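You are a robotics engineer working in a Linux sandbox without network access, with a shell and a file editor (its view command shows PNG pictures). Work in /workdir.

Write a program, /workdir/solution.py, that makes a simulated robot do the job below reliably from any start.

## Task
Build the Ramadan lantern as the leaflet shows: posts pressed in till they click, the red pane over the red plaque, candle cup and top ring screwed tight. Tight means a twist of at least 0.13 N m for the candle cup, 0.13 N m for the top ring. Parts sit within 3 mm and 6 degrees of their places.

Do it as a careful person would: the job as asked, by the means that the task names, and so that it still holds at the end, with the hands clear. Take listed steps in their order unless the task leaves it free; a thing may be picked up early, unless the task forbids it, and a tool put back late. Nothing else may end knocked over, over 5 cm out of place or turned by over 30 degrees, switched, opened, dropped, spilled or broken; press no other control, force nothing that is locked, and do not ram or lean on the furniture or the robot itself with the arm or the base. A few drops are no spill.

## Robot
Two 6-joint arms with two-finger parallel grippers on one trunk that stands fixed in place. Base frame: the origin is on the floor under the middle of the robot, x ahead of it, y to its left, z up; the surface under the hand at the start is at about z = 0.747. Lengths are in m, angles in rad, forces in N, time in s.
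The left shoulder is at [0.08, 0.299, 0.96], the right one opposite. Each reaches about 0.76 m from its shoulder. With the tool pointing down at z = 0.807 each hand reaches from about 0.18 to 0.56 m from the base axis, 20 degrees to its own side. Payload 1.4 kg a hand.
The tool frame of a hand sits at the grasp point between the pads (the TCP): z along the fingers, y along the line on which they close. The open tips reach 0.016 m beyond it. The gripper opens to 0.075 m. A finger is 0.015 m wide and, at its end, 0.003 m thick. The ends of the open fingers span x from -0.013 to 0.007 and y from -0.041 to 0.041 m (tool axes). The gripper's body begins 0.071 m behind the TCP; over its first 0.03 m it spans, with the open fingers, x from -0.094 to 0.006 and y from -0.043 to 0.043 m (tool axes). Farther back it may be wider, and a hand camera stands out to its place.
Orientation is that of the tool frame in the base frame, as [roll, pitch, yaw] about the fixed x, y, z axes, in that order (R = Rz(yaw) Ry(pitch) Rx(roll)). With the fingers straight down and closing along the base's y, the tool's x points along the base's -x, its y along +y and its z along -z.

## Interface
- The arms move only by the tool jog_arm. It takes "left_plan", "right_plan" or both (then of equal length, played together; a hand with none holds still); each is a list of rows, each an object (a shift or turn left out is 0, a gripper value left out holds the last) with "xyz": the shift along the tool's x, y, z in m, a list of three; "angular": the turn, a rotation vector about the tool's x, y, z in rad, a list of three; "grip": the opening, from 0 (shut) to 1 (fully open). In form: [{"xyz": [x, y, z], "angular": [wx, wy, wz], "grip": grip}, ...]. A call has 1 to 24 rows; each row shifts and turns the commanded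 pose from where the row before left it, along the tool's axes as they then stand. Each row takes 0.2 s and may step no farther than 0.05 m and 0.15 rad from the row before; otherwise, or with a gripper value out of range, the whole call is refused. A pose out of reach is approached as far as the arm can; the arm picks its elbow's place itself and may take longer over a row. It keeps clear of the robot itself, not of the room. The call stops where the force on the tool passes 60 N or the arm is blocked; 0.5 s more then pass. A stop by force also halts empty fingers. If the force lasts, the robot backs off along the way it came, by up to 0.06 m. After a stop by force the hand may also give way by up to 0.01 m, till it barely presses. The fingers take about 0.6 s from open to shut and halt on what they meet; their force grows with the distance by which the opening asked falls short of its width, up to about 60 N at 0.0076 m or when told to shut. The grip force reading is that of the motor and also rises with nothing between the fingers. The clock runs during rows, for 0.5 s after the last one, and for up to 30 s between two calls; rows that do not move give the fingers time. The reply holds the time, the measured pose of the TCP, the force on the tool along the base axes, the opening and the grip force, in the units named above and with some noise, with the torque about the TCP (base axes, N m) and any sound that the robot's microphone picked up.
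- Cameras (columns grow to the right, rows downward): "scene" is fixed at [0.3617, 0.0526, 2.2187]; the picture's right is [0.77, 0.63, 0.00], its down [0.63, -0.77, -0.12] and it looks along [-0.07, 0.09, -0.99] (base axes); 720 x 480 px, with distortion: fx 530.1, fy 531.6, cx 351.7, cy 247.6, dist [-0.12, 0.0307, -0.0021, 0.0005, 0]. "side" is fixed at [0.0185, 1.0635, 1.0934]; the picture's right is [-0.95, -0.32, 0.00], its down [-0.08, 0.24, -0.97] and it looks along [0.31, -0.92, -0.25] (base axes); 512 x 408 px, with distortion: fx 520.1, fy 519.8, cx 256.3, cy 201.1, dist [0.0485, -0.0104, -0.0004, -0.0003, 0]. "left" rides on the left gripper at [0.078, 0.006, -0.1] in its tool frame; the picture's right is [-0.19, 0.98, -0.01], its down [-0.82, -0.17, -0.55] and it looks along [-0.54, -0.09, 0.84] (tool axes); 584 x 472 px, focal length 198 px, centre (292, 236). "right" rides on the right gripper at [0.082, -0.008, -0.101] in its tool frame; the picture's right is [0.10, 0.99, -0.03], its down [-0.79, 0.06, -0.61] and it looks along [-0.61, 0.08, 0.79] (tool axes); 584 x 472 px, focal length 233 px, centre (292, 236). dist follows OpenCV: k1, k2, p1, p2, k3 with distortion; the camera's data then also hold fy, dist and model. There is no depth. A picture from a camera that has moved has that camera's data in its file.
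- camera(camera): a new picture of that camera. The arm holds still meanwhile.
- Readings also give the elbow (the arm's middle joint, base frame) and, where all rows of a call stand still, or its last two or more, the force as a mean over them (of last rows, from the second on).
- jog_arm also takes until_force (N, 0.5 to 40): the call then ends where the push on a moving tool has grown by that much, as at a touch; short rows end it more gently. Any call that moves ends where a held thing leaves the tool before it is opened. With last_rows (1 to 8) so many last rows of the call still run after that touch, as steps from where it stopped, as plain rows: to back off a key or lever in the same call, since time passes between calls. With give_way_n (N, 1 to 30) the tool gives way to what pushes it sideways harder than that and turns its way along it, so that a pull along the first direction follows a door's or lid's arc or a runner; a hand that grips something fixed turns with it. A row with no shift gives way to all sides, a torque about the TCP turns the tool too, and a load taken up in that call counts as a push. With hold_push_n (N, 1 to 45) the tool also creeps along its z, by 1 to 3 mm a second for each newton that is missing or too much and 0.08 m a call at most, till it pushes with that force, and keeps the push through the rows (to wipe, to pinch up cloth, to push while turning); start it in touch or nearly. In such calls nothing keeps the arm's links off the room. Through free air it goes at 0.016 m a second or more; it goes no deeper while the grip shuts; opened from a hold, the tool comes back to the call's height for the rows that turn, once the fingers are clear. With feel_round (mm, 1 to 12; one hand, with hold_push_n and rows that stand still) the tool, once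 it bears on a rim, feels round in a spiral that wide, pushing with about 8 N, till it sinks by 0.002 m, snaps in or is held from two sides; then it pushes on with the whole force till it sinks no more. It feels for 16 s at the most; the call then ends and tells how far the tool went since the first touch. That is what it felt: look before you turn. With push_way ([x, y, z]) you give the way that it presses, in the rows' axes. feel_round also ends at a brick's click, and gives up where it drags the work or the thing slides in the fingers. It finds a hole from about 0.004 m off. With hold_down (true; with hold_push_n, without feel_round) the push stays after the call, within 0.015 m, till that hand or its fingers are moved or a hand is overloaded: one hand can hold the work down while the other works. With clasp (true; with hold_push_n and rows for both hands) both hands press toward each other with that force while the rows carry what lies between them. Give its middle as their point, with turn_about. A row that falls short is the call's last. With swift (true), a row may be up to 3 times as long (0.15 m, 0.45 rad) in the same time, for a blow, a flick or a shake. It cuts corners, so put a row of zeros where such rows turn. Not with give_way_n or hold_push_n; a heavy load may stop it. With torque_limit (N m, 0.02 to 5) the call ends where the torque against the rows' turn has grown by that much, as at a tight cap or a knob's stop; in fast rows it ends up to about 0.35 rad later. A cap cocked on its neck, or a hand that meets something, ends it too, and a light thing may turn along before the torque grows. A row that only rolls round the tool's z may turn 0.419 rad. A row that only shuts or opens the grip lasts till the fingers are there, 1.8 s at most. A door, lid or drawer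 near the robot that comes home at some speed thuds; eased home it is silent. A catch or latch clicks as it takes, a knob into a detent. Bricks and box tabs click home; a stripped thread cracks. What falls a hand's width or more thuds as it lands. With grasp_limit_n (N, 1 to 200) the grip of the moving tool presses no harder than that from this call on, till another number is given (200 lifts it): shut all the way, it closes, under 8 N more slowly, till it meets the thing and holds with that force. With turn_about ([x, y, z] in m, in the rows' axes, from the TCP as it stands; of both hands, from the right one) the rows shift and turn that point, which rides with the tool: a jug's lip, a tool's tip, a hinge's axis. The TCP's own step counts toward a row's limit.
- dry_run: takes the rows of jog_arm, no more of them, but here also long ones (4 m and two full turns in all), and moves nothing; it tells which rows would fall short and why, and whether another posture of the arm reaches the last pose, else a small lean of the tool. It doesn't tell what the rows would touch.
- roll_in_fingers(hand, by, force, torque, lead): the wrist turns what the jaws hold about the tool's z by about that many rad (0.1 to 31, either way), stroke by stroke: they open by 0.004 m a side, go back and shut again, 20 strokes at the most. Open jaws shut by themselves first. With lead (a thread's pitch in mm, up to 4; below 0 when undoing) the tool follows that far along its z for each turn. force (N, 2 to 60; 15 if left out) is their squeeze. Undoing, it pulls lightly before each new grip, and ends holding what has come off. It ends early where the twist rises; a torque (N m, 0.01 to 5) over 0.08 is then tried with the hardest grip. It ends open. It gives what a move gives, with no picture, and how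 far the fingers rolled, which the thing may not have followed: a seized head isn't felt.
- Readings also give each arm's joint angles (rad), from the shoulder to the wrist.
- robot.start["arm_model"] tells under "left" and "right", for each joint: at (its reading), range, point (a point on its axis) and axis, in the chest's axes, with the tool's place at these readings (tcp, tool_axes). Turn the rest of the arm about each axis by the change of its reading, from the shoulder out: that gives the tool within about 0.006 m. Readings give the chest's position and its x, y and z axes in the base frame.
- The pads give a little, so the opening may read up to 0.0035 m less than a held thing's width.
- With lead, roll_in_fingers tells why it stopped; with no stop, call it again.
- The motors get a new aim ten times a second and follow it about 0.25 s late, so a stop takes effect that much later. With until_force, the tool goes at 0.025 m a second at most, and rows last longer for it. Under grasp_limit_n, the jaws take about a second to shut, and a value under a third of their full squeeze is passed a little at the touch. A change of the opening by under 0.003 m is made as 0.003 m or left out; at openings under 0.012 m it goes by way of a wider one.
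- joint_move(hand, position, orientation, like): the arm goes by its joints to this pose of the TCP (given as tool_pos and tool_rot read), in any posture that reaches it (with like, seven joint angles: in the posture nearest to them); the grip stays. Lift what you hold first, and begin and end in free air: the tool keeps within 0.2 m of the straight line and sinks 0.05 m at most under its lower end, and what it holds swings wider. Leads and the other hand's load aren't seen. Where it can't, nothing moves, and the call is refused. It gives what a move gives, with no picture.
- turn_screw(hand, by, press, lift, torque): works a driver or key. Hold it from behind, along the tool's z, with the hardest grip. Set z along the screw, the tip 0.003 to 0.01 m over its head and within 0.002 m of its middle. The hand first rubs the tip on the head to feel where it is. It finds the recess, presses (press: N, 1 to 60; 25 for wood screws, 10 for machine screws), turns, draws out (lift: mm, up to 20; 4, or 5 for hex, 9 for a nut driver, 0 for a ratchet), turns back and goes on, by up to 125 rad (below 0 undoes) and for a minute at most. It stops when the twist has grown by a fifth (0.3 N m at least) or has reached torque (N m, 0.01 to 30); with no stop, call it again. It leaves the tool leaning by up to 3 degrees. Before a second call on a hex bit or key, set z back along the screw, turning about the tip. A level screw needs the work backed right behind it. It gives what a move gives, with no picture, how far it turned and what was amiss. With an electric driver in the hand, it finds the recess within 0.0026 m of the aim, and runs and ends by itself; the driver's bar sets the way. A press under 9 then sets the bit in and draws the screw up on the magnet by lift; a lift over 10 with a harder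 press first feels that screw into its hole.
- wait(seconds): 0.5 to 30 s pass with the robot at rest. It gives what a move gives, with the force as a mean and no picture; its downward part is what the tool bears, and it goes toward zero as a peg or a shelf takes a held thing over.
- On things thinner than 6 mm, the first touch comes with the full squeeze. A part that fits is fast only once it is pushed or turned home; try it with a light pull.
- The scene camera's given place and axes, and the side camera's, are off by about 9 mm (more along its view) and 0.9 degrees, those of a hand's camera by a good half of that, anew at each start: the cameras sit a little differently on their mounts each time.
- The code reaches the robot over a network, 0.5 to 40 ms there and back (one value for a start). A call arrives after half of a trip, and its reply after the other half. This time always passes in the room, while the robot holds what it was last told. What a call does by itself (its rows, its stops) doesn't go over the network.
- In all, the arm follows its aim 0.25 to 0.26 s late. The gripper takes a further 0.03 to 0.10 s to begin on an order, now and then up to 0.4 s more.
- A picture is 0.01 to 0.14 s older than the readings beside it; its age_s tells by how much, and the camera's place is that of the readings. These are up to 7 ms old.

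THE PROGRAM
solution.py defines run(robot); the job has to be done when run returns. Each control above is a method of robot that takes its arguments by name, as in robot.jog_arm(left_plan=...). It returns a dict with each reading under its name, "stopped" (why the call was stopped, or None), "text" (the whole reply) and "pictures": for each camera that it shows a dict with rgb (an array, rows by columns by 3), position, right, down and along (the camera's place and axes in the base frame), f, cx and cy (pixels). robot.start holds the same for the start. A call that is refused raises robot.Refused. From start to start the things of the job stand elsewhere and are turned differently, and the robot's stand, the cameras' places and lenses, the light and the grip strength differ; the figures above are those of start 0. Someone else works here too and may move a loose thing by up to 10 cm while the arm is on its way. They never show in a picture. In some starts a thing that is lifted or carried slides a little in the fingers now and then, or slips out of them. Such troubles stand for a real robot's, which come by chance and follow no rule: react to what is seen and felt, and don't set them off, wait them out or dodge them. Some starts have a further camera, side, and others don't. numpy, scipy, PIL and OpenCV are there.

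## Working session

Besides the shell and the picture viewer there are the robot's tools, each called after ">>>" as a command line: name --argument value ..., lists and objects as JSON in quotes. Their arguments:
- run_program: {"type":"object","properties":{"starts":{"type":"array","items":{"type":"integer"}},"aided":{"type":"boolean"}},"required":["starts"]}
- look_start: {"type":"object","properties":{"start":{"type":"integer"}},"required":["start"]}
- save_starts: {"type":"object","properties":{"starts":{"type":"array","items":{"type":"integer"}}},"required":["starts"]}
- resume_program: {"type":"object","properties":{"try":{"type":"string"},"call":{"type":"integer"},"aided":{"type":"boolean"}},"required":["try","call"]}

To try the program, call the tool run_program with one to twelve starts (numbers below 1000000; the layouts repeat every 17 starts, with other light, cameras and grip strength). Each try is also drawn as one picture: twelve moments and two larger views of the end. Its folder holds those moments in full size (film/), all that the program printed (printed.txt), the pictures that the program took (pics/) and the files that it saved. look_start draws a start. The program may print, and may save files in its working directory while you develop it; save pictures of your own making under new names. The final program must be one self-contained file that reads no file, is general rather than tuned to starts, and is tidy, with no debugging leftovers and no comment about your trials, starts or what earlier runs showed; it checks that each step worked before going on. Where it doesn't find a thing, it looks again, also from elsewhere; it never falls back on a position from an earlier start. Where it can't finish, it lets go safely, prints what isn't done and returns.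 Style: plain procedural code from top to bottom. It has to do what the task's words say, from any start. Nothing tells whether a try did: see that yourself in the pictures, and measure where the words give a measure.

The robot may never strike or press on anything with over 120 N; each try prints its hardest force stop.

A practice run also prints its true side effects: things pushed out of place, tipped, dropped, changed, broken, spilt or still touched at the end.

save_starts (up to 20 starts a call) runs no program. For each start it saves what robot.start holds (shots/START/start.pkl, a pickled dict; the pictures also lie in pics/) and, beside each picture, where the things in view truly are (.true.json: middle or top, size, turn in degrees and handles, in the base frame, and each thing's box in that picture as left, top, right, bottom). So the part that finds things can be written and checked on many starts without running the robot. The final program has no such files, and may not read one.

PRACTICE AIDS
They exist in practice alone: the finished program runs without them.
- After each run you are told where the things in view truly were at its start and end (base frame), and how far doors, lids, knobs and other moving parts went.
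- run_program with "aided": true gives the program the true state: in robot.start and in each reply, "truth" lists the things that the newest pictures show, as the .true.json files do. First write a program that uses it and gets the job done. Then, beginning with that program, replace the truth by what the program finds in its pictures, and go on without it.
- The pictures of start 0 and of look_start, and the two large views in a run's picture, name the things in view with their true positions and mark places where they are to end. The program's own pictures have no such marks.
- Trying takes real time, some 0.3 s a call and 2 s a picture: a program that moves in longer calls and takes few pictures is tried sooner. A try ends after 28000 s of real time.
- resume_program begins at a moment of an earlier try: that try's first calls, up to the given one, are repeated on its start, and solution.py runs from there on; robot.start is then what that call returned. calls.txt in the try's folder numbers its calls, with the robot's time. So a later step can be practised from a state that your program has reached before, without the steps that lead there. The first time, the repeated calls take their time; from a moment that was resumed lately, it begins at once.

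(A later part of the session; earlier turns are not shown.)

```bash
cd /workdir && cat src/e_finding.py
```

```text
# ---------------------------------------------------------------- finding things by colour and shape

CELL = 0.003
PANE_COLOURS = ('red', 'green', 'blue', 'yellow')
POSTS = ('post 1', 'post 2', 'post 3', 'post 4')
PARTS = ('roof', *POSTS, *PANE_COLOURS, 'candle', 'cup', 'ring')
LAYERS = np.arange(27) * 2 * CELL
# How each kind can rest on a level top; all but the ring are laid out upright.
RESTS = {kind: [np.eye(3), rx(QUARTER)] for kind in ('post', 'pane', 'candle')}
RESTS.update(plinth=[np.eye(3)], roof=[np.eye(3), rx(2.18)], cup=[np.eye(3), rx(1.1), rx(QUARTER), rx(np.pi)],
             ring=[rx(1.81), rx(1.45) @ rz(0.6), rx(1.45) @ rz(-0.6), np.eye(3)])


def learn_greys(views):
    """Each camera's colour cast, from its own grey fingers."""
    for hand in HANDS:
        own = [view for view in views if view['hand'] == hand]
        fingers = cv2.erode(1 - beside_gripper(own[0], 1), np.ones((25, 25), np.uint8)) > 0
        grey = np.median([np.median(view['rgb'][fingers], axis=0) / np.median(view['rgb'][fingers]) for view in own], 0)
        ARM[hand]['grey'] = (grey / grey.mean()).astype(np.float32)


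def likeness(view, colour, rgb):
    """How much some pixels of a view look like a colour, from 0 to 1."""
    r, g, b = np.log(rgb / ARM[view['hand']]['grey'] + 6).transpose(2, 0, 1)
    if colour == 'red':
        value = np.minimum(r - g - 0.45, 2.5 * (r - g) - (r - b)) / 0.5
    elif colour == 'green':
        value = (g - np.maximum(r, b + 0.1)) / 0.3
    elif colour == 'blue':
        value = (b - g - 0.3) / 0.4
    elif colour == 'white':
        value = np.exp(np.minimum(r, b)) / 200
    else:
        value = np.minimum(r - b - 0.45, 4 * (0.66 * (r - b) - r + g)) / 0.9
    return np.clip(value, 0, 1)


def tint_at(view, colour, points):
    return likeness(view, colour, sample(view['rgb'], project(view, points)[None])).mean()


def seen_on(plane, size, cell, view, picture):
    """A picture as it falls on a plane; rows run along the plane's x, columns along its y."""
    P = (inv(view['T']) @ plane)[:3, [1, 0, 3]] * [cell, cell, 1]
    H = np.array([[view['f'], 0, CENTRE[0]], [0, view['f'], CENTRE[1]], [0, 0, 1]]) @ P
    flat = cv2.warpPerspective(picture, H, (size[1], size[0]), flags=cv2.INTER_LINEAR | cv2.WARP_INVERSE_MAP)
    flat[H[2, 0] * np.arange(size[1]) + H[2, 1] * np.arange(size[0])[:, None] + H[2, 2] < 0.02] = 0
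    return flat


def trust_in(view, level):
    """How much each pixel counts: the hand not at all; on a level plane the near ones most, the leaflet not."""
    weight = beside_gripper(view, 4).astype(np.float32)
    if level:
        eye, way = view['T'][:3, 3], rays(view, np.indices((59, 73))[::-1].reshape(2, -1).T * 8 + 3.5)
        nearness = np.exp(-0.7 * (norm(way[:, :2]) / np.maximum(-way[:, 2], 0.01)) ** 2)
        nearness[hidden(eye + 2 * way, eye, np.vstack([solids_of([THINGS['leaflet']]), view['hands']]))] = 0
        weight *= cv2.resize(nearness.reshape(59, 73).astype(np.float32), SIZE)
    return weight


def below(view, plane, size, cell):
    """The first and last cells of the part of a grid that lies near a view."""
    return np.clip((apply(inv(plane), view['T'][:3, 3])[:2] + [[-0.5], [0.5]]) / cell, 0, size).astype(int)


def mosaic(views, picture_of, planes, size, cell=CELL):
    """The mean of the views' pictures on some planes."""
    total = np.zeros((len(planes), *size, np.atleast_3d(picture_of(views[0])).shape[2] + 1), np.float32)
    for view in views:
        low, high = below(view, planes[0], size, cell)
        if np.all(high > low):
            weight = trust_in(view, planes[0][2, 2] > 0.9)
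            weighted = np.dstack([np.atleast_3d(picture_of(view)) * weight[..., None], weight]).astype(np.float32)
            for plane, part in zip(planes, total[:, low[0]:high[0], low[1]:high[1]]):
                part += seen_on(plane @ shift(*low * cell, 0), high - low, cell, view, weighted)
    return total[..., :-1] / (total[..., -1:] + 0.02)


def bench():
    """The strip of the table in front of the leaflet, as a patch: its corner's pose and its size in cells."""
    corner = THINGS['leaflet']['T'] @ shift(-0.6, -0.42, 0)
    return raised(corner, WORLD['table'] - corner[2, 3]), np.array([400, 170])


def patch_around(point, reach):
    return shift(point[0] - reach, point[1] - reach, WORLD['table']), np.full(2, int(2 * reach / CELL))


def colour_volume(views, colour, patch, heights):
    planes = [raised(patch[0], height) for height in heights]
    return mosaic(views, lambda view: np.sqrt(likeness(view, colour, view['rgb'])), planes, patch[1])[..., 0]


def level_edges(views, patch, height):
    """The level edges at a height, as complex numbers: twice the angle of the edge's normal, and as their
    length how well the views agree on it."""
    plane, size = patch[0] @ shift(-CELL / 4, -CELL / 4, height), patch[1]
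    total, count = np.zeros(2 * size, np.complex64), np.full(2 * size, 0.3, np.float32)
    for view in views:
        low, high = below(view, plane, 2 * size, CELL / 2)
        if np.all(high > low + 2):
            flat, weight = (seen_on(plane @ shift(*low * CELL / 2, 0), high - low, CELL / 2, view, picture)
                            for picture in (np.sqrt(view['rgb'] + np.float32(4)), np.sqrt(trust_in(view, True))))
            twice = sum(np.moveaxis((cv2.Sobel(flat, -1, 0, 1) + 1j * cv2.Sobel(flat, -1, 1, 0)) ** 2, 2, 0))
            weight = cv2.erode(weight, np.ones((5, 5), np.uint8))
            total[low[0]:high[0], low[1]:high[1]] += weight * twice / (np.abs(twice) + 4)
            count[low[0]:high[0], low[1]:high[1]] += weight
    return (total / count).reshape(size[0], 2, size[1], 2).mean((1, 3))


def resting(kind, R):
    """The pose of a part that is turned by R and rests on a level top, with its middle over the origin."""
    thing = {'kind': kind, 'T': pose(R)}
    return pose(R, [*-middle(thing)[:2], -skin(thing)[:, 2].min()])


def best_cells(values, count):
    return np.column_stack(np.unravel_index(np.argsort(-values.ravel())[:count], values.shape))


def look_up(grid, cells, offsets):
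    strides = np.array(grid.strides) // grid.itemsize
    return grid.ravel().take((cells @ strides[-2:])[:, None] + offsets.round().astype(int) @ strides, mode='clip')


def best_places(kind, patch, cells, poses, scores):
    """The poses that score best, each at a place of its own that no known thing takes up."""
    taken, left, places = solids_of(THINGS.values()), np.max(scores, axis=0), []
    while left.max() > 0 and len(places) < 4:
        i = left.argmax()
        rest = poses[np.argmax([row[i] for row in scores])]
        thing = {'kind': kind, 'T': patch[0] @ shift(*cells[i] * CELL, 0) @ rest}
        left[norm(cells - cells[i]) * CELL < 0.018] = 0
        if (distance([middle(thing) + 0.01 * UP], taken)[0] > 0.008
                and (distance(skin(thing), taken) < -0.002).mean() < 0.04
                and distance([middle(thing)], WORLD['furniture'])[0] > -0.004):
            places.append(thing['T'])
    return places


def places_by_body(kind, rests, patch, volume):
    """Where a part would be full of its colour and the space round it not."""
    poses, scores, cells, root = [], [], None, np.sqrt(volume)
    for R in rests:
        rest = {'kind': kind, 'T': resting(kind, R)}
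        cloud = np.random.default_rng(0).uniform(skin(rest).min(0) - 0.02, skin(rest).max(0) + 0.02, (30000, 3))
        cloud = cloud[cloud[:, 2] > 0.12 * skin(rest)[:, 2].max()]
        gap = distance(cloud, solids_of([rest]))
        inside, around = cloud[(gap < 0) & (gap > -0.008)][:90], cloud[(gap > 0.006) & (gap < 0.016)][:130]
        if cells is None:
            layer = volume[int((inside[:, 2].mean() + 0.009) / (2 * CELL))]
            width = 2 * int(np.ptp(inside[:, :2], axis=0).min() / CELL / 2) + 1
            cells = best_cells(cv2.blur(layer, (width, width)) - cv2.blur(layer, (2 * width + 5, 2 * width + 5)), 4000)
        turns = np.arange(24) * np.pi / 12 if R[2, 2] < 0.9 else np.arange(9 if SYMMETRY[kind] else 1) * np.pi / 18
        for T in [pose(rz(turn), height * UP) for turn in turns for height in (0, BOARD * WORLD['mm'])]:
            fill, halo = (look_up(root, cells, apply(T, p)[:, [2, 0, 1]] / CELL / [2, 1, 1]) for p in (inside, around))
            scores.append(fill.mean(1) - np.square(np.square(halo)).mean(1) ** 0.25)
            poses.append(T @ rest['T'])
    return best_places(kind, patch, cells, poses, scores)


def places_by_rim(name, views, patch, edges_at):
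    """Where level edges and the colour at them look like a standing pane's or candle's top, or the ring's loop."""
    kind, mm = kind_of(name), WORLD['mm']
    if kind == 'ring':
        marks, heights = np.vstack([hoop(LOOP + k * WIRE, 0) for k in (-1, 0, 1)]), np.array([7, 13, 19]) * mm
        hanging = pose(rx(QUARTER)) @ shift(0, 0, -LOOP_MIDDLE * mm)
    else:
        marks = edge([-PANE_HALF, 0, 0], [PANE_HALF, 0, 0], 3) if kind == 'pane' else hoop(11, 0)
        heights = np.add([0, BOARD], PANE_TOP if kind == 'pane' else CANDLE_TOP) * mm
        hanging = shift(0, 0, -heights[0])
    width, inward, power = {'pane': (3, 0.7, 1), 'candle': (9, 0.7, 2), 'ring': (13, 1, 1)}[kind]
    tints = colour_volume(views, colour_of(name), patch, heights - 3 * mm)
    layers, poses, scores = list(zip(heights, map(edges_at, heights), tints)), [], []
    cells = best_cells(sum(cv2.blur(np.abs(edges) * tint ** 2, (width, width)) for _, edges, tint in layers),
                       5000 if kind == 'pane' else 30000)
    for height, edges, tint in layers:
        for turn in np.arange(48 if kind == 'pane' else 1) * np.pi / 48:
            offsets, along = (marks[:, :3] @ rz(turn).T)[:, :2] * mm / CELL, marks[:, 3:] @ rz(turn).T
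            met = (-look_up(edges, cells, offsets) * (along[:, 0] - 1j * along[:, 1]) ** 2).real.mean(1)
            scores.append(met * look_up(tint, cells, inward * offsets).mean(1) ** power)
            poses.append(pose(rz(turn), height * UP) @ hanging)
    return best_places(kind, patch, cells, poses, scores)


def colour_of(name):
    return {'candle': 'white'}.get(name, name if name in PANE_COLOURS else 'brass')


def kind_of(name):
    return 'pane' if name in PANE_COLOURS else name.split()[0]


def contrast(thing, views, most=0.3):
    """How much more of its colour a thing shows than what is seen just beside it."""
    own, sums = solids_of([thing]), np.zeros((2, 2))
    for view in views:
        eye, pixels = view['T'][:3, 3], project(view, skin(thing))
        low, high = np.clip([pixels.min(0) - 6, pixels.max(0) + 6], 0, SIZE - 1)
        pixels = np.random.default_rng(0).uniform(low, high, (400, 2))
        near, far = (eye + rays(view, pixels) * (norm(middle(thing) - eye) + more) for more in (0, 0.15))
        free = ~hidden(near, eye, in_the_way(view, all_but(thing)))
        looks = likeness(view, colour_of(thing['name']), sample(view['rgb'], pixels[None], cv2.INTER_LINEAR))[0]
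        beside = hidden(far, eye, own, -6 * MM) & ~hidden(far, eye, own, -1.5 * MM)
        sums += [(looks[free & part].sum(), (free & part).sum()) for part in (hidden(far, eye, own), beside)]
    return min(np.subtract(*sums[:, 0] / (sums[:, 1] + 5)), most)


def gleam(view):
    """How much brassier or brighter each pixel is than its surroundings."""
    looks = np.dstack([255 * likeness(view, 'brass', view['rgb']), view['rgb']]).astype(np.uint8)
    more = looks.astype(np.float32) - cv2.medianBlur(looks, 61)
    shine = cv2.morphologyEx(np.maximum(more[..., 1], 0), cv2.MORPH_TOPHAT, np.ones((7, 7), np.uint8))
    return cv2.GaussianBlur(np.clip(np.maximum(more[..., 0] / 255, shine / 80), 0, 0.6), (0, 0), 1.0)


def most_covering(poses, balls, size, turns, views, maps):
    """By random trial from forty poses, those in which some balls of a size cover the most worth in the views' maps.
    A flat thing can't lie on edge."""
    rng, centre = np.random.default_rng(0), balls.mean(0)
    for spread in 0.82 ** np.arange(12):
        moves = np.tile(np.eye(4), (800, 1, 1))
        moves[:, :3, :3] = Rotation.from_rotvec(rng.normal(0, spread, (800, 3)) * turns).as_matrix()
        moves[:, :3, 3] = rng.normal(0, 0.43 * size * spread, (800, 3)) + centre - moves[:, :3, :3] @ centre
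        poses = np.array(poses)[np.arange(800) % 40] @ moves
        worth = -99.0 * (np.abs(poses[:, 2, 0]) > 0.72)
        cloud = balls @ poses[:, :3, :3].transpose(0, 2, 1) + poses[:, None, :3, 3]
        for view, looks in zip(views, maps):
            pixels = project(view, cloud)
            flat = (pixels @ [1, 1j] * norm(view['T'][:3, 3] - cloud[0, 0]) / view['f']).astype(np.complex64)
            crowding = np.maximum(1 - np.abs(flat[:, None] - flat[:, :, None]) / size, 0).sum(1)
            worth += (sample(looks, pixels, cv2.INTER_LINEAR) / crowding).sum(1)
        poses = poses[np.argsort(-worth)[:40]]
    return poses[::6]


def likely_rings(ring, views):
    """The poses near a rough one in which the ring covers the most brass and the least else."""
    balls = np.vstack([circle(LOOP, 0, 20) @ rx(QUARTER) + LOOP_MIDDLE * UP, *(circle(8, z, 8) for z in (2.8, 9))])
    pivots = apply(ring['T'], LOOP_MIDDLE * WORLD['mm'] * UP), middle(ring)
    poses = [about(pivot, rz(k * np.pi / 10)) @ ring['T'] for pivot in pivots for k in range(20)]
    maps = [gleam(view) - 0.15 for view in views]
    return most_covering(poses, balls * WORLD['mm'], 0.007, [0.15, 0.15, 0.4], views, maps)


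def likely_panes(pane, views):
    """The poses near a rough one in which a fallen pane covers the most of its colour and the least else."""
    balls = np.array(list(product(np.linspace(-32, 32, 5), [0], np.linspace(5, PANE_TOP - 5, 7))))
    poses = [raised(about(middle(pane), rz(k * np.pi / 20)) @ pane['T'], 0.008 * (k % 5)) for k in range(40)]
    maps = [cv2.GaussianBlur(likeness(view, pane['name'], view['rgb']), (0, 0), 3) - 0.35 for view in views]
    return [*most_covering(poses, balls * WORLD['mm'], 0.022, 0.25, views, maps), pane['T']]


def likely_poses(thing, views):
    """A rough pose and those that it is easily mistaken for."""
    T, kind = thing['T'], thing['kind']
    if kind == 'ring':
        return likely_rings(thing, views)
    if T[2, 2] < 0.9 and kind == 'pane':
        return likely_panes(thing, views)
    if T[2, 2] < 0.9:
        return [raised(about(middle(thing), rotmat(turn * T[:3, 1])) @ T @ shift(0, 0, along * MM), height * MM)
                for turn, along, height in product((0, np.pi), (0, -6, 6), (0, 8))]
    levels = [T] + [raised(T, WORLD['table'] + height - T[2, 3]) for height in (0, BOARD * MM)]
    moves = [shift(x * MM, 0, 0) for x in (0, -7, 7)] if kind == 'pane' else [pose(rz(k * np.pi / 8)) for k in range(4)]
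    return [level @ move for level in levels for move in moves] if kind in ('post', 'pane') else [T]


def find_peg(post, views):
    """Turns a lying post's pose end for end if it is beyond the other end of its shaft that the views show brass."""
    peg = np.vstack([square(2, 3), square(2, 6)]) * WORLD['mm']
    ends = [post['T'] @ about((PEG + POST_TOP) / 2 * WORLD['mm'] * UP, rx(turn)) for turn in (0, np.pi)]
    post['T'] = max(ends, key=lambda T: sum(np.sqrt(tint_at(view, 'brass', apply(T, peg))) for view in views))


def share_sunk(thing):
    """How much of a thing would be within the furniture or the leaflet, whose white is the candle's."""
    solids = np.vstack([WORLD['furniture'], solids_of([THINGS['leaflet']])])
    return (distance(skin(thing) + 0.008 * UP, solids) < -0.002).mean()


def settle(thing, views, hops=0):
    """Fits a thing that is known only roughly; returns how well its edges and its colour bear the result out."""
    views, kind, spread, reaches = best_views(thing, views, 8), thing['kind'], (5, 5, 3, 0.3, 0.3, 12), (4, 3, 2)
    if kind == 'ring':
        spread, reaches = (1.5, 1.5, 1.5, 6, 6, 6), (2.5, 2)
    elif kind == 'roof' or thing['T'][2, 2] < 0.9:
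        spread, hops = (6, 6, 6, 6, 6, 10), 3 * hops
    starts = likely_poses(thing, views[:5])
    fit_from(starts, [thing], views[:5], spread, (8, 6, 4, 3, 2) if kind in ('plinth', 'roof') else reaches, hops=hops,
             bonus=lambda: contrast(thing, views, 1) / 2 if hops and kind != 'candle' else 0)
    if kind == 'post' and thing['T'][2, 2] < 0.9:
        find_peg(thing, views)
    score = fit([thing], views, spread, (2, 2, 1.5))[0] + contrast(thing, views)
    return score - 2 * share_sunk(thing) if kind == 'candle' else score


def doubtful(name, score):
    """Whether a fit's score is one that another thing, such as a wooden holder, could get too."""
    return score < (0.62 if name == 'candle' else 0.75)


def search(name, views, places):
    """Tries a part at some places in turn, and notes the one where it fits best."""
    best = 0.58
    for tries, T in enumerate(places):
        thing = {'name': name, 'kind': kind_of(name), 'T': T}
        score = settle(thing, views)
        note('   try', name, middle(thing) * 1000, score, contrast(thing, best_views(thing, views, 8)), level=2)  # DEV
        thing['score'] = score  # DEV
        if score > best:
            best, THINGS[name] = score, {**thing, 'gone': doubtful(name, score)}
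        if name in THINGS and not doubtful(name, best - 0.15 + 0.025 * tries) or tries > 10:
            break


def find_parts(names, views, patch, fallen=False):
    """Looks for some parts on a patch of the table; returns the names of those that it misses."""
    volume = cache(lambda colour: colour_volume(views, colour, patch, LAYERS) ** 3)
    edges_at = cache(lambda height: level_edges(views, patch, height))
    for name in names:
        THINGS.pop(name, None)
        kind, colour, places = kind_of(name), colour_of(name), []
        rests = [[R] for R in RESTS[kind]] if fallen else [RESTS[kind][:3 if kind == 'ring' else 1]]
        if colour == 'brass' or fallen:
            places += [places_by_body(kind, some, patch, volume(colour)) for some in rests]
        if kind in ('pane', 'candle', 'ring'):
            places.append(places_by_rim(name, views, patch, edges_at))
        search(name, views, [T for row in zip_longest(*places) for T in row if T is not None])
    return [name for name in names if name not in THINGS]


def find_leaflet(views, points):
    """Finds the leaning plane that holds most features, and the page from how they spread in it."""
    points, best = points[(points[:, 2] > WORLD['table'] - 0.04) & (norm(points[:, :2]) < 1.1)], (0, None, None)
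    for turn in np.radians(np.arange(-170, -10, 0.5)):
        R = rz(turn) @ rx(QUARTER - PAGE_LEAN)
        depth = points @ R[:, 2]
        close = np.exp(-((depth - depth[:, None]) / 0.004) ** 2)
        if close.sum(1).max() > best[0]:
            best = (close.sum(1).max(), R, points[close[close.sum(1).argmax()] > 0.3])
    _, R, printed = best
    printed = printed[np.all(np.abs((printed - np.median(printed, 0)) @ R) < [0.3, 0.22, 1], axis=1)]
    normal = np.linalg.svd(printed - printed.mean(0))[2][2]
    R = rotmat(np.cross(R[:, 2], normal) * np.sign(R[:, 2] @ normal)) @ R
    low, high = np.percentile(printed @ R, [2, 98], axis=0)
    page = pose(R, R @ ((low + high) / 2 - [0, PAGE_HEIGHT * MM / 2, 0]))
    leaflet = THINGS['leaflet'] = {'name': 'leaflet', 'kind': 'leaflet', 'T': page @ pose(rx(PAGE_LEAN - QUARTER))}
    views = best_views(leaflet, views, 10)
    for step, reaches in ((0.015, (8, 5, 3)), (0.006, (5, 4, 3, 2))):
        starts = [shift(*R @ [x, y, 0]) @ leaflet['T'] for x, y in product((-step, 0, step), repeat=2)]
        fit_from(starts, [leaflet], views[:6], (10, 10, 1, 0.2, 0.2, 2), reaches, page)
    return fit([leaflet], views, (4, 4, 2, 0.5, 0.5, 1), frame=page)[0] > 0.4


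def read_leaflet(views):
    """The panes' colours in the order back, left, right, front, from the leaflet's fifth and sixth picture."""
    leaflet = THINGS['leaflet']
    page, views = leaflet['T'] @ pose(rx(QUARTER - PAGE_LEAN)), best_views(leaflet, views, 6)
    patches = [page @ shift(x * MM, y * MM, 0) for x, y in ((165, 208), (141, 204), (-154, 66), (-90, 225))]
    colours = np.median(mosaic(views, lambda view: view['rgb'], patches, np.array([12, 18]), MM), axis=(1, 2))
    r, g, b = np.log((colours[:3] + 6) / (colours[3] + 6)).T
    looks = {'green': g - (r + b) / 2, 'blue': b - g, 'yellow': r - (g + b) / 2}
    note('leaflet', looks, level=2)  # DEV
    return (*max(permutations(looks), key=lambda order: sum(looks[c][i] for i, c in enumerate(order))), 'red')


def level_on(thing, views):
    """Turns the frame so that a thing stands level in it, and takes the table's height from its foot."""
    motion = about(thing['T'][:3, 3], rotmat(np.cross(thing['T'][:3, 2], UP)))
    for holder, key in [(arm, 'base') for arm in ARM.values()] + [(other, 'T') for other in THINGS.values()]:
        holder[key] = motion @ holder[key]
    place_views(views)
    WORLD['table'] = thing['T'][2, 3]


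def find_plinth(views):
    """Finds the plinth, trying several sizes, and takes the size of all parts from it."""
    tried = []
    for scale in (0.94, 0.98, 1.02):
        make_shapes(scale)
        if not find_parts(['plinth'], views, bench()):
            plinth = THINGS['plinth']
            for _ in range(3):
                score, growth = fit([plinth], best_views(plinth, views, 16), (4, 4, 4, 0.3, 0.3, 3), growth=0.03)
                make_shapes(WORLD['mm'] / MM * (1 + growth))
            tried.append((score, WORLD['mm'] / MM, plinth))
    if tried:
        note('plinth', [(round(a, 2), round(b, 3)) for a, b, _ in tried], level=2)  # DEV
        _, scale, THINGS['plinth'] = max(tried, key=lambda row: row[0])
        THINGS['plinth']['score'] = _  # DEV
        make_shapes(scale)
    return bool(tried)


def find_blocks(views, height, size, slack, count):
    """Finds the level rectangles of about a size that stand on the bench, such as the boards; returns their solids,
    blunt at the corners and narrower at the foot."""
    corner, cells = bench()[0] @ shift(-0.18, -0.03, 0), bench()[1] + [120, 40]
    edges, found, blocks = level_edges(views, (corner, cells), height), [], []
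    half, leeway = (np.array(size) / 2 / CELL).round().astype(int), int(slack / CELL)
    for turn in np.radians(np.arange(-30, 30.1, 0.75)):
        T = about(np.r_[cells / 2, 0], rz(turn))
        along = cv2.warpAffine((edges * np.exp(-2j * turn)).real, T[[1, 0]][:, [1, 0, 3]], cells[::-1],
                               flags=cv2.INTER_LINEAR | cv2.WARP_INVERSE_MAP)
        lines = [cv2.blur(along, (2 * half[1] - 9, 1)), cv2.blur(-along, (1, 2 * half[0] - 9))]
        near = [np.sqrt(np.maximum(maximum_filter1d(lines[k], 2 * leeway + 1, k), 0)) for k in (0, 1)]
        score = sum(np.roll(near[k], side * half[k], k) for k in (0, 1) for side in (-1, 1)) / 4
        for cell in best_cells(score * (score == maximum_filter1d(score.max(1), 150)[:, None]), count):
            steps = [cell[k] + side * half[k] + np.arange(-leeway, leeway + 1) for k in (0, 1) for side in (-1, 1)]
            cuts = [lines[0][:, cell[1]]] * 2 + [lines[1][cell[0]]] * 2
            sides = [step[cut.take(step, mode='clip').argmax()] for step, cut in zip(steps, cuts)]
            found.append((score[tuple(cell)], apply(corner, apply(T, rectangle(*sides, height / CELL)) * CELL)))
    for score, top in sorted(found, key=lambda pair: -pair[0]):
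        if score > 0.48 and len(blocks) < count and all(norm(top.mean(0) - b.mean(0)) > 0.3 for b in blocks):
            note('block', score, top.mean(0), level=2)  # DEV
            top = np.array([top[k] + 0.14 * height * unit(top[k - n] - top[k]) for k in range(4) for n in (1, 3)])
            blocks.append(np.vstack([top, top + height * (0.8 * (top.mean(0) - top) - UP)]))
    return blocks


def refit_blocks(point, views):
    """Fits the boards' tops and the tub anew where they come close to a point."""
    for n, corners in enumerate(WORLD['blocks']):
        corners, tub = corners - point, bool(np.ptp(corners[:, 2]) > 0.05)
        marks = np.vstack([rim(corners[:8], 0.006)] + [rim(corners[8:], 0.012)] * tub)
        if norm(marks[:, :2]).min() < 0.05:
            SHAPES['block'] = {'faces': faces_of(corners)[None] + [0, 0, 0, 0.002], 'skin': np.zeros((1, 3)),
                               'edges': marks[norm(marks[:, :2]) < 0.11]}
            WORLD['furniture'][len(TRUNK) + n] = faces_of(corners - UP)
            starts = [shift(*point + aside) for aside in PART_ASIDE[:7 + 12 * tub]]
            found = {'kind': 'block', 'T': starts[0]}
            score = fit_from(starts, [found], views, (4, 4, 1 + 3 * tub, 0.3, 0.3, 1.5), (5, 4, 3, 2))
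            note('block', n, score, (found['T'] - starts[0])[:3, 3] * 1000)  # DEV
            WORLD['furniture'][len(TRUNK) + n] = faces_of(apply(found['T'] if score > 0.4 else starts[0], corners))


def turn_to_plaque(views):
    """Turns the plinth's frame so that the red plaque lies on its -y side; tells whether one side is clearly red."""
    plinth, mm, reds = THINGS['plinth'], WORLD['mm'], []
    for k in range(4):
        spots = apply(plinth['T'] @ pose(rz(k * QUARTER)), np.linspace([-18, -66, 14], [18, -66, 14], 9) * mm)
        seen = [tint_at(view, 'red', spots) for view in views if share_seen(view, spots, THINGS.values()) > 0.8]
        reds.append(sum(seen) / (len(seen) + 1))
    move_to(WORLD['built'], plinth['T'] @ pose(rz(np.argmax(reds) * QUARTER)))
    note('plaque', np.array(reds))  # DEV
    return max(reds) > 0.1 + 1.5 * sorted(reds)[2]
```

```bash
cd /workdir && cat src/g_motion.py; cat src/b_shapes.py
```

```text
# ---------------------------------------------------------------- moving and looking
# A step that doesn't work raises RuntimeError, with what was seen or felt.

GIVE = 1 / np.array([400, 400, 400, 20, 20, 15])   # how far a motor falls behind its aim, rad per N m
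STILL = {'xyz': [0, 0, 0]}


def require(condition, trouble):
    if not condition:
        raise RuntimeError(trouble)


def reading(hand, name):
    return WORLD['reply'][f'{hand}_{name}']


def read_pose(hand):
    return pose(Rotation.from_euler('xyz', reading(hand, 'tool_rot')).as_matrix(), reading(hand, 'tool_pos'))


def lens_pose(picture):
    u, _, vt = np.linalg.svd(np.column_stack([picture['right'], picture['down'], picture['along']]))
    return pose(u @ vt, picture['position'])


def posture(hand):
    return inverse(hand, read_pose(hand))


def tool(hand):
    return true_pose(hand, posture(hand), ARM[hand])


def jog(hand, rows, **options):
    """Plays some rows, and keeps track of the load: where it is, whether it has clicked home or has been lost."""
    arm = ARM[hand]
    for first in range(0, len(rows), 24):
        reply = WORLD['reply'] = WORLD['robot'].jog_arm(**{hand + '_plan': rows[first:first + 24]}, **options)
        trouble = reply['stopped'] or 'out of reach' in reply['text'] and 'out of reach'
        for side, load in [(side, ARM[side]['load']) for side in HANDS if ARM[side]['load']]:
            load['T'] = tool(side) @ load['hold'] if side == hand else load['T']
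            load['fast'] |= load['kind'] == 'post' and 'snap' in str(reply.get('heard'))
            if reading(side, 'width') < load['width'] / 2:
                ARM[side]['load'], trouble = None, f"the {load['name']} has slipped out"
                load['T'] = raised(load['T'], WORLD['table'] - skin(load)[:, 2].min())
        if trouble:
            arm.update(aim=posture(hand), goal=tool(hand), lag=np.zeros(6))
            raise RuntimeError(trouble)


def drive(hand, aims, still=0):
    """Leads the motors' aims through some postures."""
    poses = [forward(hand, ARM[hand]['aim'])]
    for a, b in zip([ARM[hand]['aim'], *aims], aims):
        coarse = np.array([forward(hand, q) for q in np.linspace(a, b, 7)])
        steps = np.linalg.inv(coarse[:-1]) @ coarse[1:]
        count = int(6 * max(norm(steps[:, :3, 3]).max() / 0.042, norm(rotvec(steps[:, :3, :3])).max() / 0.13)) + 1
        poses += [forward(hand, q) for q in np.linspace(a, b, count + 1)[1:]]
    steps = [inv(A) @ B for A, B in zip(poses, poses[1:])]
    rows = [{'xyz': D[:3, 3].tolist(), 'angular': rotvec(D[:3, :3]).tolist()} for D in steps]
    ARM[hand]['aim'] = aims[-1]
    jog(hand, rows + [STILL] * still)


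def set_jaws(hand, opening, force=200):
    jog(hand, [{'grip': min(float(opening) / OPEN, 1.0)}], grasp_limit_n=force)


def pushing(hand, q, force):
    """How far the aims have to lie beyond a posture for the pads to push down with a force."""
    places, axes, R = skeleton(q)
    levers = places[5] - R @ (WRIST - PAD * UP) - places
    return (GIVE + ARM[hand]['flex']) * np.cross(levers, axes)[:, 2] * force


def aims_for(hand, poses, force=0.0):
    postures = [joints_for(hand, T, 0.0) for T in poses]
    require(all(q is not None for q in postures), f"the {hand} hand can't reach that far")
    ARM[hand]['goal'] = poses[-1]
    return [q + ARM[hand]['lag'] + pushing(hand, q, force) for q in postures]


def glide(hand, T, step=0.012, force=0.0, still=0):
    """Moves the tool in a straight line."""
    drive(hand, aims_for(hand, line(ARM[hand]['goal'], T, step), force), still)


def twist(hand, point, angle, force=0.0):
    """Turns the tool clockwise about the upright through a point."""
    turns = np.linspace(0, -angle, int(abs(angle) / 0.125) + 2)[1:]
    drive(hand, aims_for(hand, [about(point, rz(turn)) @ ARM[hand]['goal'] for turn in turns], force))


def off_goal(hand):
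    """How far the foot of the load, or the middle of the pads, is from where it should be."""
    tip = ARM[hand]['load']['hold'][:3, 3] if ARM[hand]['load'] else PAD * UP
    return apply(tool(hand), tip) - apply(ARM[hand]['goal'], tip)


def home_in(hand, T, tolerance=0.4 * MM):
    """Moves the tool in a straight line, then shifts the aims till it really is there."""
    arm = ARM[hand]
    glide(hand, T, 0.008)
    for _ in range(6):
        note('     home', off_goal(hand) * 1000, reading(hand, 'force'), level=2 if norm(reading(hand, 'force')) > 8 or _ == 5 else 3)  # DEV
        if norm(off_goal(hand) * [1, 1, 0.5]) < tolerance:
            break
        require(norm(off_goal(hand)) < 0.003 or norm(reading(hand, 'force')) < 14, f'the {hand} hand has met something')
        arm['lag'] = arm['lag'] + 0.6 * (joints_for(hand, T, 0.0) - posture(hand))
        arm['lag'] /= max(1, np.abs(arm['lag']).max() / 0.15)
        glide(hand, T)


def solids_now(hand):
    return arm_solids(hand, posture(hand), reading(hand, 'width'))


def room_for(hand):
    return obstacles(all_but(ARM[hand]['load']), [solids_now(OTHER[hand])])


def way_to(hand, q, detours=150):
    return route(hand, posture(hand), q, reading(hand, 'width'), room_for(hand), ARM[hand]['load'], detours)


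def travel(hand, q, still=1):
    """Takes an arm to a posture, round whatever is in the way."""
    arm = ARM[hand]
    require(q is not None, f"the {hand} hand can't reach that far")
    if effort(posture(hand), q) > 0.015:
        way = way_to(hand, q)
        require(way, f'no free way for the {hand} arm')
        arm.update(goal=true_pose(hand, q, arm), lag=np.zeros(6), amend=np.eye(4))
        drive(hand, [b for a, b in zip([posture(hand), *way], way) if norm(b - a) > 1e-6], still)


def park(hand):
    """Takes an arm aside; the other one first, if that is in its way."""
    for side in [hand] if way_to(hand, PARKED[hand]) else [OTHER[hand], hand]:
        travel(side, PARKED[side], 0)


def look(hand):
    arm, picture = ARM[hand], WORLD['robot'].camera(camera=hand)['pictures'][hand]
    view = {'hand': hand, 'q': inverse(hand, lens_pose(picture) @ inv(arm['bracket'])), 'rgb': picture['rgb'],
            'f': arm['f'], 'slack': 0.2, 'width': reading(hand, 'width'),
            'other': (posture(OTHER[hand]), reading(OTHER[hand], 'width'))}
    place_views([view])
    return {**view, 'T': arm['amend'] @ view['T']}


def survey_postures(hand, first):
    """Postures of all sorts, high over the table, that look at the whole bench."""
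    postures = []
    for i, heading in enumerate(np.linspace(*{'left': (1.35, -0.85), 'right': (-0.6, 1.0)}[hand], 22), first):
        far, high, tilt, lean, roll = (0.5 + i * np.array([0.618, 0.414, 0.732, 0.449, 0.16])) % 1
        R = pointing(heading, 0.65 * tilt) @ rx(0.9 * lean - 0.45) @ rz(1.6 * np.sin(2 * np.pi * roll))
        reached = (joints_for(hand, pose(R, FOOT[hand] + rz(heading) @ [reach, 0, 0.09 * high - 0.005]), 0.06)
                   for reach in np.arange(0.26 + 0.08 * far + 0.05 * tilt, 0.2, -0.02))
        postures += [q for q in reached if q is not None][:1]
    return postures


def wake(robot):
    WORLD.update(robot=robot, reply=robot.start, errors=np.zeros(2 * len(ARM_SPREAD)), table=0.75,
                 furniture=TRUNK, built=[], missed=[], troubles=0)
    make_shapes(1.0)
    for hand in HANDS:
        picture = robot.start['pictures'][hand]
        ARM[hand] = {'bracket': inv(read_pose(hand)) @ lens_pose(picture), 'f': picture['f'], 'load': None,
                     'aim': posture(hand), 'goal': read_pose(hand), 'lag': np.zeros(6), 'amend': np.eye(4)}
        ARM[hand].update(arm_from(np.zeros(len(ARM_SPREAD)), hand))


def find_all(views, points):
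    """Finds the leaflet, the plinth, the furniture and the parts."""
    THINGS.clear()
    learn_greys(views)
    require(find_leaflet(views, points), 'the leaflet is not to be seen')
    level_on(THINGS['leaflet'], views)
    WORLD['panes'] = read_leaflet(views)
    require(find_plinth(views), 'the plinth is not to be seen')
    level_on(THINGS['plinth'], views)
    WORLD['built'] = [THINGS['plinth']]
    require(turn_to_plaque(views), 'the red plaque is not to be seen')
    WORLD['blocks'] = find_blocks(views, BOARD * WORLD['mm'], np.multiply((250, 280), WORLD['mm']), 0.003, 2)
    WORLD['blocks'] += find_blocks(views, 0.085, (0.22, 0.286), 0.016, 1)
    trunk = pose(rz(bearing(foot('left') - foot('right')) - QUARTER), foot('left')) @ shift(*-FOOT['left'])
    WORLD['furniture'] = np.array([*placed(TRUNK, trunk), *map(faces_of, WORLD['blocks'])])
    find_parts(PARTS, views, bench())
    find_parts([name for name in PARTS if name not in THINGS or THINGS[name]['gone']], views, bench())


def survey(views):
    """Looks all over the bench, adding to some views; calibrates the arms from them, and finds what is there."""
    for hand in HANDS:
        drive(hand, [PARKED[hand]])
    for hand, first in product(HANDS, [len(views)]):
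        for q in survey_postures(hand, first):
            drive(hand, [q], 2)
            views.append(look(hand))
        drive(hand, [PARKED[hand]])
    keep('survey', views)  # DEV
    find_all(views, calibrate(views))
    checkpoint('survey')  # DEV


# ---------------------------------------------------------------- shapes
# Parts are given in mm, upright, from the middle of their foot. A solid is the convex hull of some corners.

FACES = 14
PLINTH_TOP, SOCKET, STUD = 20.0, 42.0, 10.0
PEG, POST_TOP, POST_HALF = 12.0, 121.0, 8.0
PANE_HALF, PANE_TOP = 37.25, 108.0
CUP_FLOOR, CUP_TOP, CANDLE_TOP = 16.0, 32.0, 58.0
SKIRT, EAVE, RIDGE, DOME_TOP = 8.0, 11.5, 47.0, 77.5
LOOP_MIDDLE, LOOP, WIRE = 29.5, 14.0, 2.8
BOARD = 12.0
PAGE_HALF, PAGE_HEIGHT, PAGE_LEAN = 210.0, 300.0, np.radians(30)

# Round pieces as (bottom, top, bottom radius, top radius); square ones likewise with half their width.
ROUND = {'plinth': [(PLINTH_TOP, PLINTH_TOP + STUD, 3, 3)],
         'cup': [(0, 14, 9, 9), (14, CUP_TOP, 16, 16)],
         'candle': [(0, CANDLE_TOP, 11, 11)],
         'roof': [(RIDGE, 52, 15.7, 15.7), (52, 54.5, 15.7, 21.2), (54.5, 67, 21.2, 21.2), (67, DOME_TOP, 21.2, 11.2),
                  (DOME_TOP, DOME_TOP + STUD, 3, 3)],
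         'ring': [(0, 11, 10.8, 10.8), (11, 15.5, 10.8, 6)]}
SQUARE = {'plinth': [(0, 2, 66, 66), (2, 8, 66, 60), (8, PLINTH_TOP, 60, 60)],
          'post': [(0, PEG, 4.5, 4.5), (PEG, POST_TOP, POST_HALF, POST_HALF)],
          'roof': [(0, SKIRT, 53, 53), (SKIRT, EAVE, 60, 60), (EAVE, RIDGE, 60, 17)]}
SYMMETRY = {'plinth': 4, 'cup': 0, 'candle': 0, 'post': 4, 'pane': 2, 'roof': 4, 'ring': 2}
SHAPES = {}


def rectangle(x0, x1, y0, y1, z):
    return np.array([(x0, y0, z), (x1, y0, z), (x1, y1, z), (x0, y1, z)], float)


def square(half, z):
    return rectangle(-half, half, -half, half, z)


def block(x0, x1, y0, y1, z0, z1):
    return np.vstack([rectangle(x0, x1, y0, y1, z0), rectangle(x0, x1, y0, y1, z1)])


def circle(radius, z, count=12):
    a = np.arange(count) * 2 * np.pi / count
    return np.c_[radius * np.cos(a), radius * np.sin(a), np.full(count, z)]


def faces_of(corners):
    planes = np.unique(ConvexHull(corners).equations.round(6) + 0.0, axis=0)
    return planes[np.arange(FACES) % len(planes)]


def skin_of(solids, spacing):
    """Points all over some solids."""
    points = [np.vstack(solids)]
    for corners in solids:
        a, b = np.triu_indices(len(corners), 1)
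        between = np.linspace(corners[a], corners[b], int(np.ptp(corners, axis=0).max() / spacing) + 3).reshape(-1, 3)
        points.append(between[distance(between, faces_of(corners)[None]) > -0.5 * MM])
    points = np.vstack(points)
    return points[np.unique((points / spacing).round(), axis=0, return_index=True)[1]]


def edge(a, b, spacing):
    """Marks along a straight edge: each is a point and the edge's direction."""
    a, b = np.asarray(a, float), np.asarray(b, float)
    count = max(2, round(norm(b - a) / spacing))
    return np.c_[np.linspace(a, b, count + 2)[1:-1], np.tile(unit(b - a), (count, 1))]


def rim(corners, spacing):
    return np.vstack([edge(a, b, spacing) for a, b in zip(corners, np.roll(corners, -1, 0))])


def ribs(lower, upper, spacing):
    return np.vstack([edge(a, b, spacing) for a, b in zip(lower, upper)])


def hoop(radius, z, count=20):
    points = circle(radius, z, count)
    return np.c_[points, unit(np.cross(UP, points))]


def roof_stars():
    """Marks on the dark stars of the roof's four slopes."""
    star = circle(1, 0, 16) * np.tile([[1], [0.575]], (8, 1))
    marks = np.vstack([rim(radius * star + [x, y, 0], 9)[::3]
                       for x, y, radius in ((0, 31.7, 8.5), (-28.2, 12.4, 5.3), (28.2, 12.4, 5.3))])
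    marks = marks.reshape(-1, 2, 3) @ rx(np.arctan2(RIDGE - EAVE, 43)).T + [[0, -60, EAVE], [0, 0, 0]]
    return np.vstack([(marks @ rz(k * QUARTER).T).reshape(-1, 6) for k in range(4)])


def make_shapes(scale):
    """Fills SHAPES with each kind's solids, skin and fixed edges, in metres."""
    solids = {kind: [np.vstack([circle(a, z0), circle(b, z1)]) for z0, z1, a, b in ROUND.get(kind, [])]
              + [np.vstack([square(a, z0), square(b, z1)]) for z0, z1, a, b in SQUARE.get(kind, [])]
              for kind in SYMMETRY}
    pane = block(-PANE_HALF, PANE_HALF, -1.5, 1.5, 0, PANE_TOP)
    page = rectangle(-PAGE_HALF, PAGE_HALF, 0, PAGE_HEIGHT, 0) @ rx(QUARTER - PAGE_LEAN).T
    ruled = np.array([[(x, 7, 0), (x, 269, 0)] for x in (-120.3, -40.1, 40.1, 120.3)]
                     + [[(-200, y, 0), (200, y, 0)] for y in (138, 269)]) @ rx(QUARTER - PAGE_LEAN).T
    solids['pane'] = [pane]
    solids['leaflet'] = [np.vstack([page, page[:2] + [0, 195, 0]])]
    solids['ring'] += [block(LOOP - WIRE, LOOP + WIRE - 1, 1 - WIRE, WIRE - 1, -6, 6) @ ry(k * np.pi / 4).T
                       + LOOP_MIDDLE * UP for k in range(8)]
    edges = {'plinth': [rim(square(60, PLINTH_TOP), 7), rim(square(60, 8), 20), rim(square(66, 2), 14)]
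             + [rim(square(4.9, PLINTH_TOP) + corner, 3) for corner in square(SOCKET, 0)],
             'cup': [hoop(16, CUP_TOP, 28), hoop(12.5, CUP_TOP), hoop(16, 14), hoop(9, 0)],
             'candle': [hoop(11, CANDLE_TOP), hoop(11, 0)],
             'post': [ribs(rectangle(-x, x, -y, y, PEG), rectangle(-x, x, -y, y, POST_TOP - 6), spacing)
                      for x, y, spacing in ((POST_HALF, POST_HALF, 6), (POST_HALF, 2, 14), (2, POST_HALF, 14))]
             + [rim(square(POST_HALF, PEG), 4), rim(square(4, POST_TOP), 4), rim(square(3.5, 0), 3),
                ribs(square(4.5, 1), square(4.5, PEG), 3)] + [rim(square(7, POST_TOP), 2)[k::7] for k in (0, 6)],
             'pane': [ribs(pane[:4], pane[4:], 6), rim(pane[:4], 7), rim(pane[4:], 5)],
             'roof': [rim(square(60, SKIRT), 8), rim(square(60, EAVE), 8), rim(square(53, 0), 10), roof_stars(),
                      ribs(square(60, EAVE), square(17, RIDGE), 6), hoop(11.2, DOME_TOP, 12)],
             'ring': [hoop(10.8, 0), hoop(10.8, 11)],
             'leaflet': [rim(page, 12)] + [edge(a, b, 25) for a, b in ruled]}
    for kind in solids:
        size = MM if kind == 'leaflet' else scale * MM
        scaled = [corners * size for corners in solids[kind]]
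        SHAPES[kind] = {'faces': np.array([faces_of(corners) for corners in scaled]),
                        'skin': skin_of(scaled, 0.002 + np.ptp(np.vstack(scaled), axis=0).max() / 12),
                        'edges': np.vstack(edges[kind]) * np.repeat([size, 1], 3)}
    WORLD['mm'] = scale * MM


def outline(kind, eye):
    """A part's edges and the flanks of its round pieces, as seen from a point in the part's own frame."""
    mm, marks = WORLD['mm'], [np.zeros((0, 6))]
    eye = eye / mm
    for z0, z1, a, b in ROUND.get(kind, []):
        facing = (a + (b - a) * (eye[2] - z0) / (z1 - z0)) / (norm(eye[:2]) + 1e-9)
        if abs(facing) < 1:
            for side in (-1, 1):
                out = rz(bearing(eye) + side * np.arccos(facing))[:, 0]
                marks.append(edge(a * out + z0 * UP, b * out + z1 * UP, 3))
    if kind == 'ring':
        core = hoop(LOOP, 0, 24).reshape(-1, 2, 3) @ rx(QUARTER).T
        points, along = core[:, 0] + LOOP_MIDDLE * UP, core[:, 1]
        marks += [np.c_[points + side * unit(np.cross(along, eye - points)), along] for side in (-WIRE, WIRE)]
    return np.vstack([SHAPES[kind]['edges'], np.vstack(marks) * np.repeat([mm, 1], 3)])


def gripper(hand, width):
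    """The shape of a hand in its tool frame: two solids for each finger, then rail, motor and camera."""
    key = (hand, round(width / (2 * MM)))
    if key not in SHAPES:
        solids, half = [], key[1]
        for side in (-1, 1):
            cuts = [rectangle(back, 6.5, side * half, side * (half + thick), z)
                    for z, back, thick in ((15.5, -4, 2.5), (-25, -46, 13), (-59, -92, 28))]
            solids += [np.vstack(cuts[:2]), np.vstack(cuts[1:])]
        camera = apply(ARM[hand]['bracket'], block(-14, 14, -14, 14, -32, -2) * MM) / MM
        solids += [block(-94, 7, -48, 48, -86, -59), block(-92, -60, -17, 17, -115, -86),
                   np.vstack([circle(30, -86), circle(30, -200)]) + [-44, 0, 0], camera,
                   np.vstack([camera[:4], block(-20, -15, -5, 5, -122, -112)[::2]])]
        solids = [corners * MM for corners in solids]
        fingers, body = skin_of(solids[0:3:2], 0.007), skin_of(solids[1:2] + solids[3:], 0.016)
        SHAPES[key] = {'solids': solids, 'faces': np.array([faces_of(corners) for corners in solids]),
                       'fingers': fingers, 'body': body, 'skin': np.vstack([fingers, body])}
    return SHAPES[key]


def placed(faces, T):
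    return faces @ inv(T)


def distance(points, faces):
    """About how far each point lies outside the nearest of some solids."""
    heights = faces[..., :3].reshape(-1, 3) @ np.transpose(points) + faces[..., 3].reshape(-1, 1)
    return heights.reshape(len(faces), FACES, len(points)).max(1).min(0, initial=1.0)


def hidden(points, eye, faces, graze=0.4 * MM):
    """Which points lie behind one of some solids."""
    at_eye = (faces[..., :3] @ eye + faces[..., 3] + graze)[..., None]
    at_point = faces[..., :3] @ points.T + faces[..., 3:] + graze
    crossing = at_eye / (at_eye - at_point + 1e-12)
    enters = np.where(at_eye > 0, np.where(at_point > 0, 2, crossing), 0).max(1)
    leaves = np.where((at_eye <= 0) & (at_point > 0), crossing, 1).min(1)
    return (enters < leaves).any(0)


def solids_of(things):
    return np.vstack([np.zeros((0, FACES, 4))] + [placed(SHAPES[t['kind']]['faces'], t['T']) for t in things])
```

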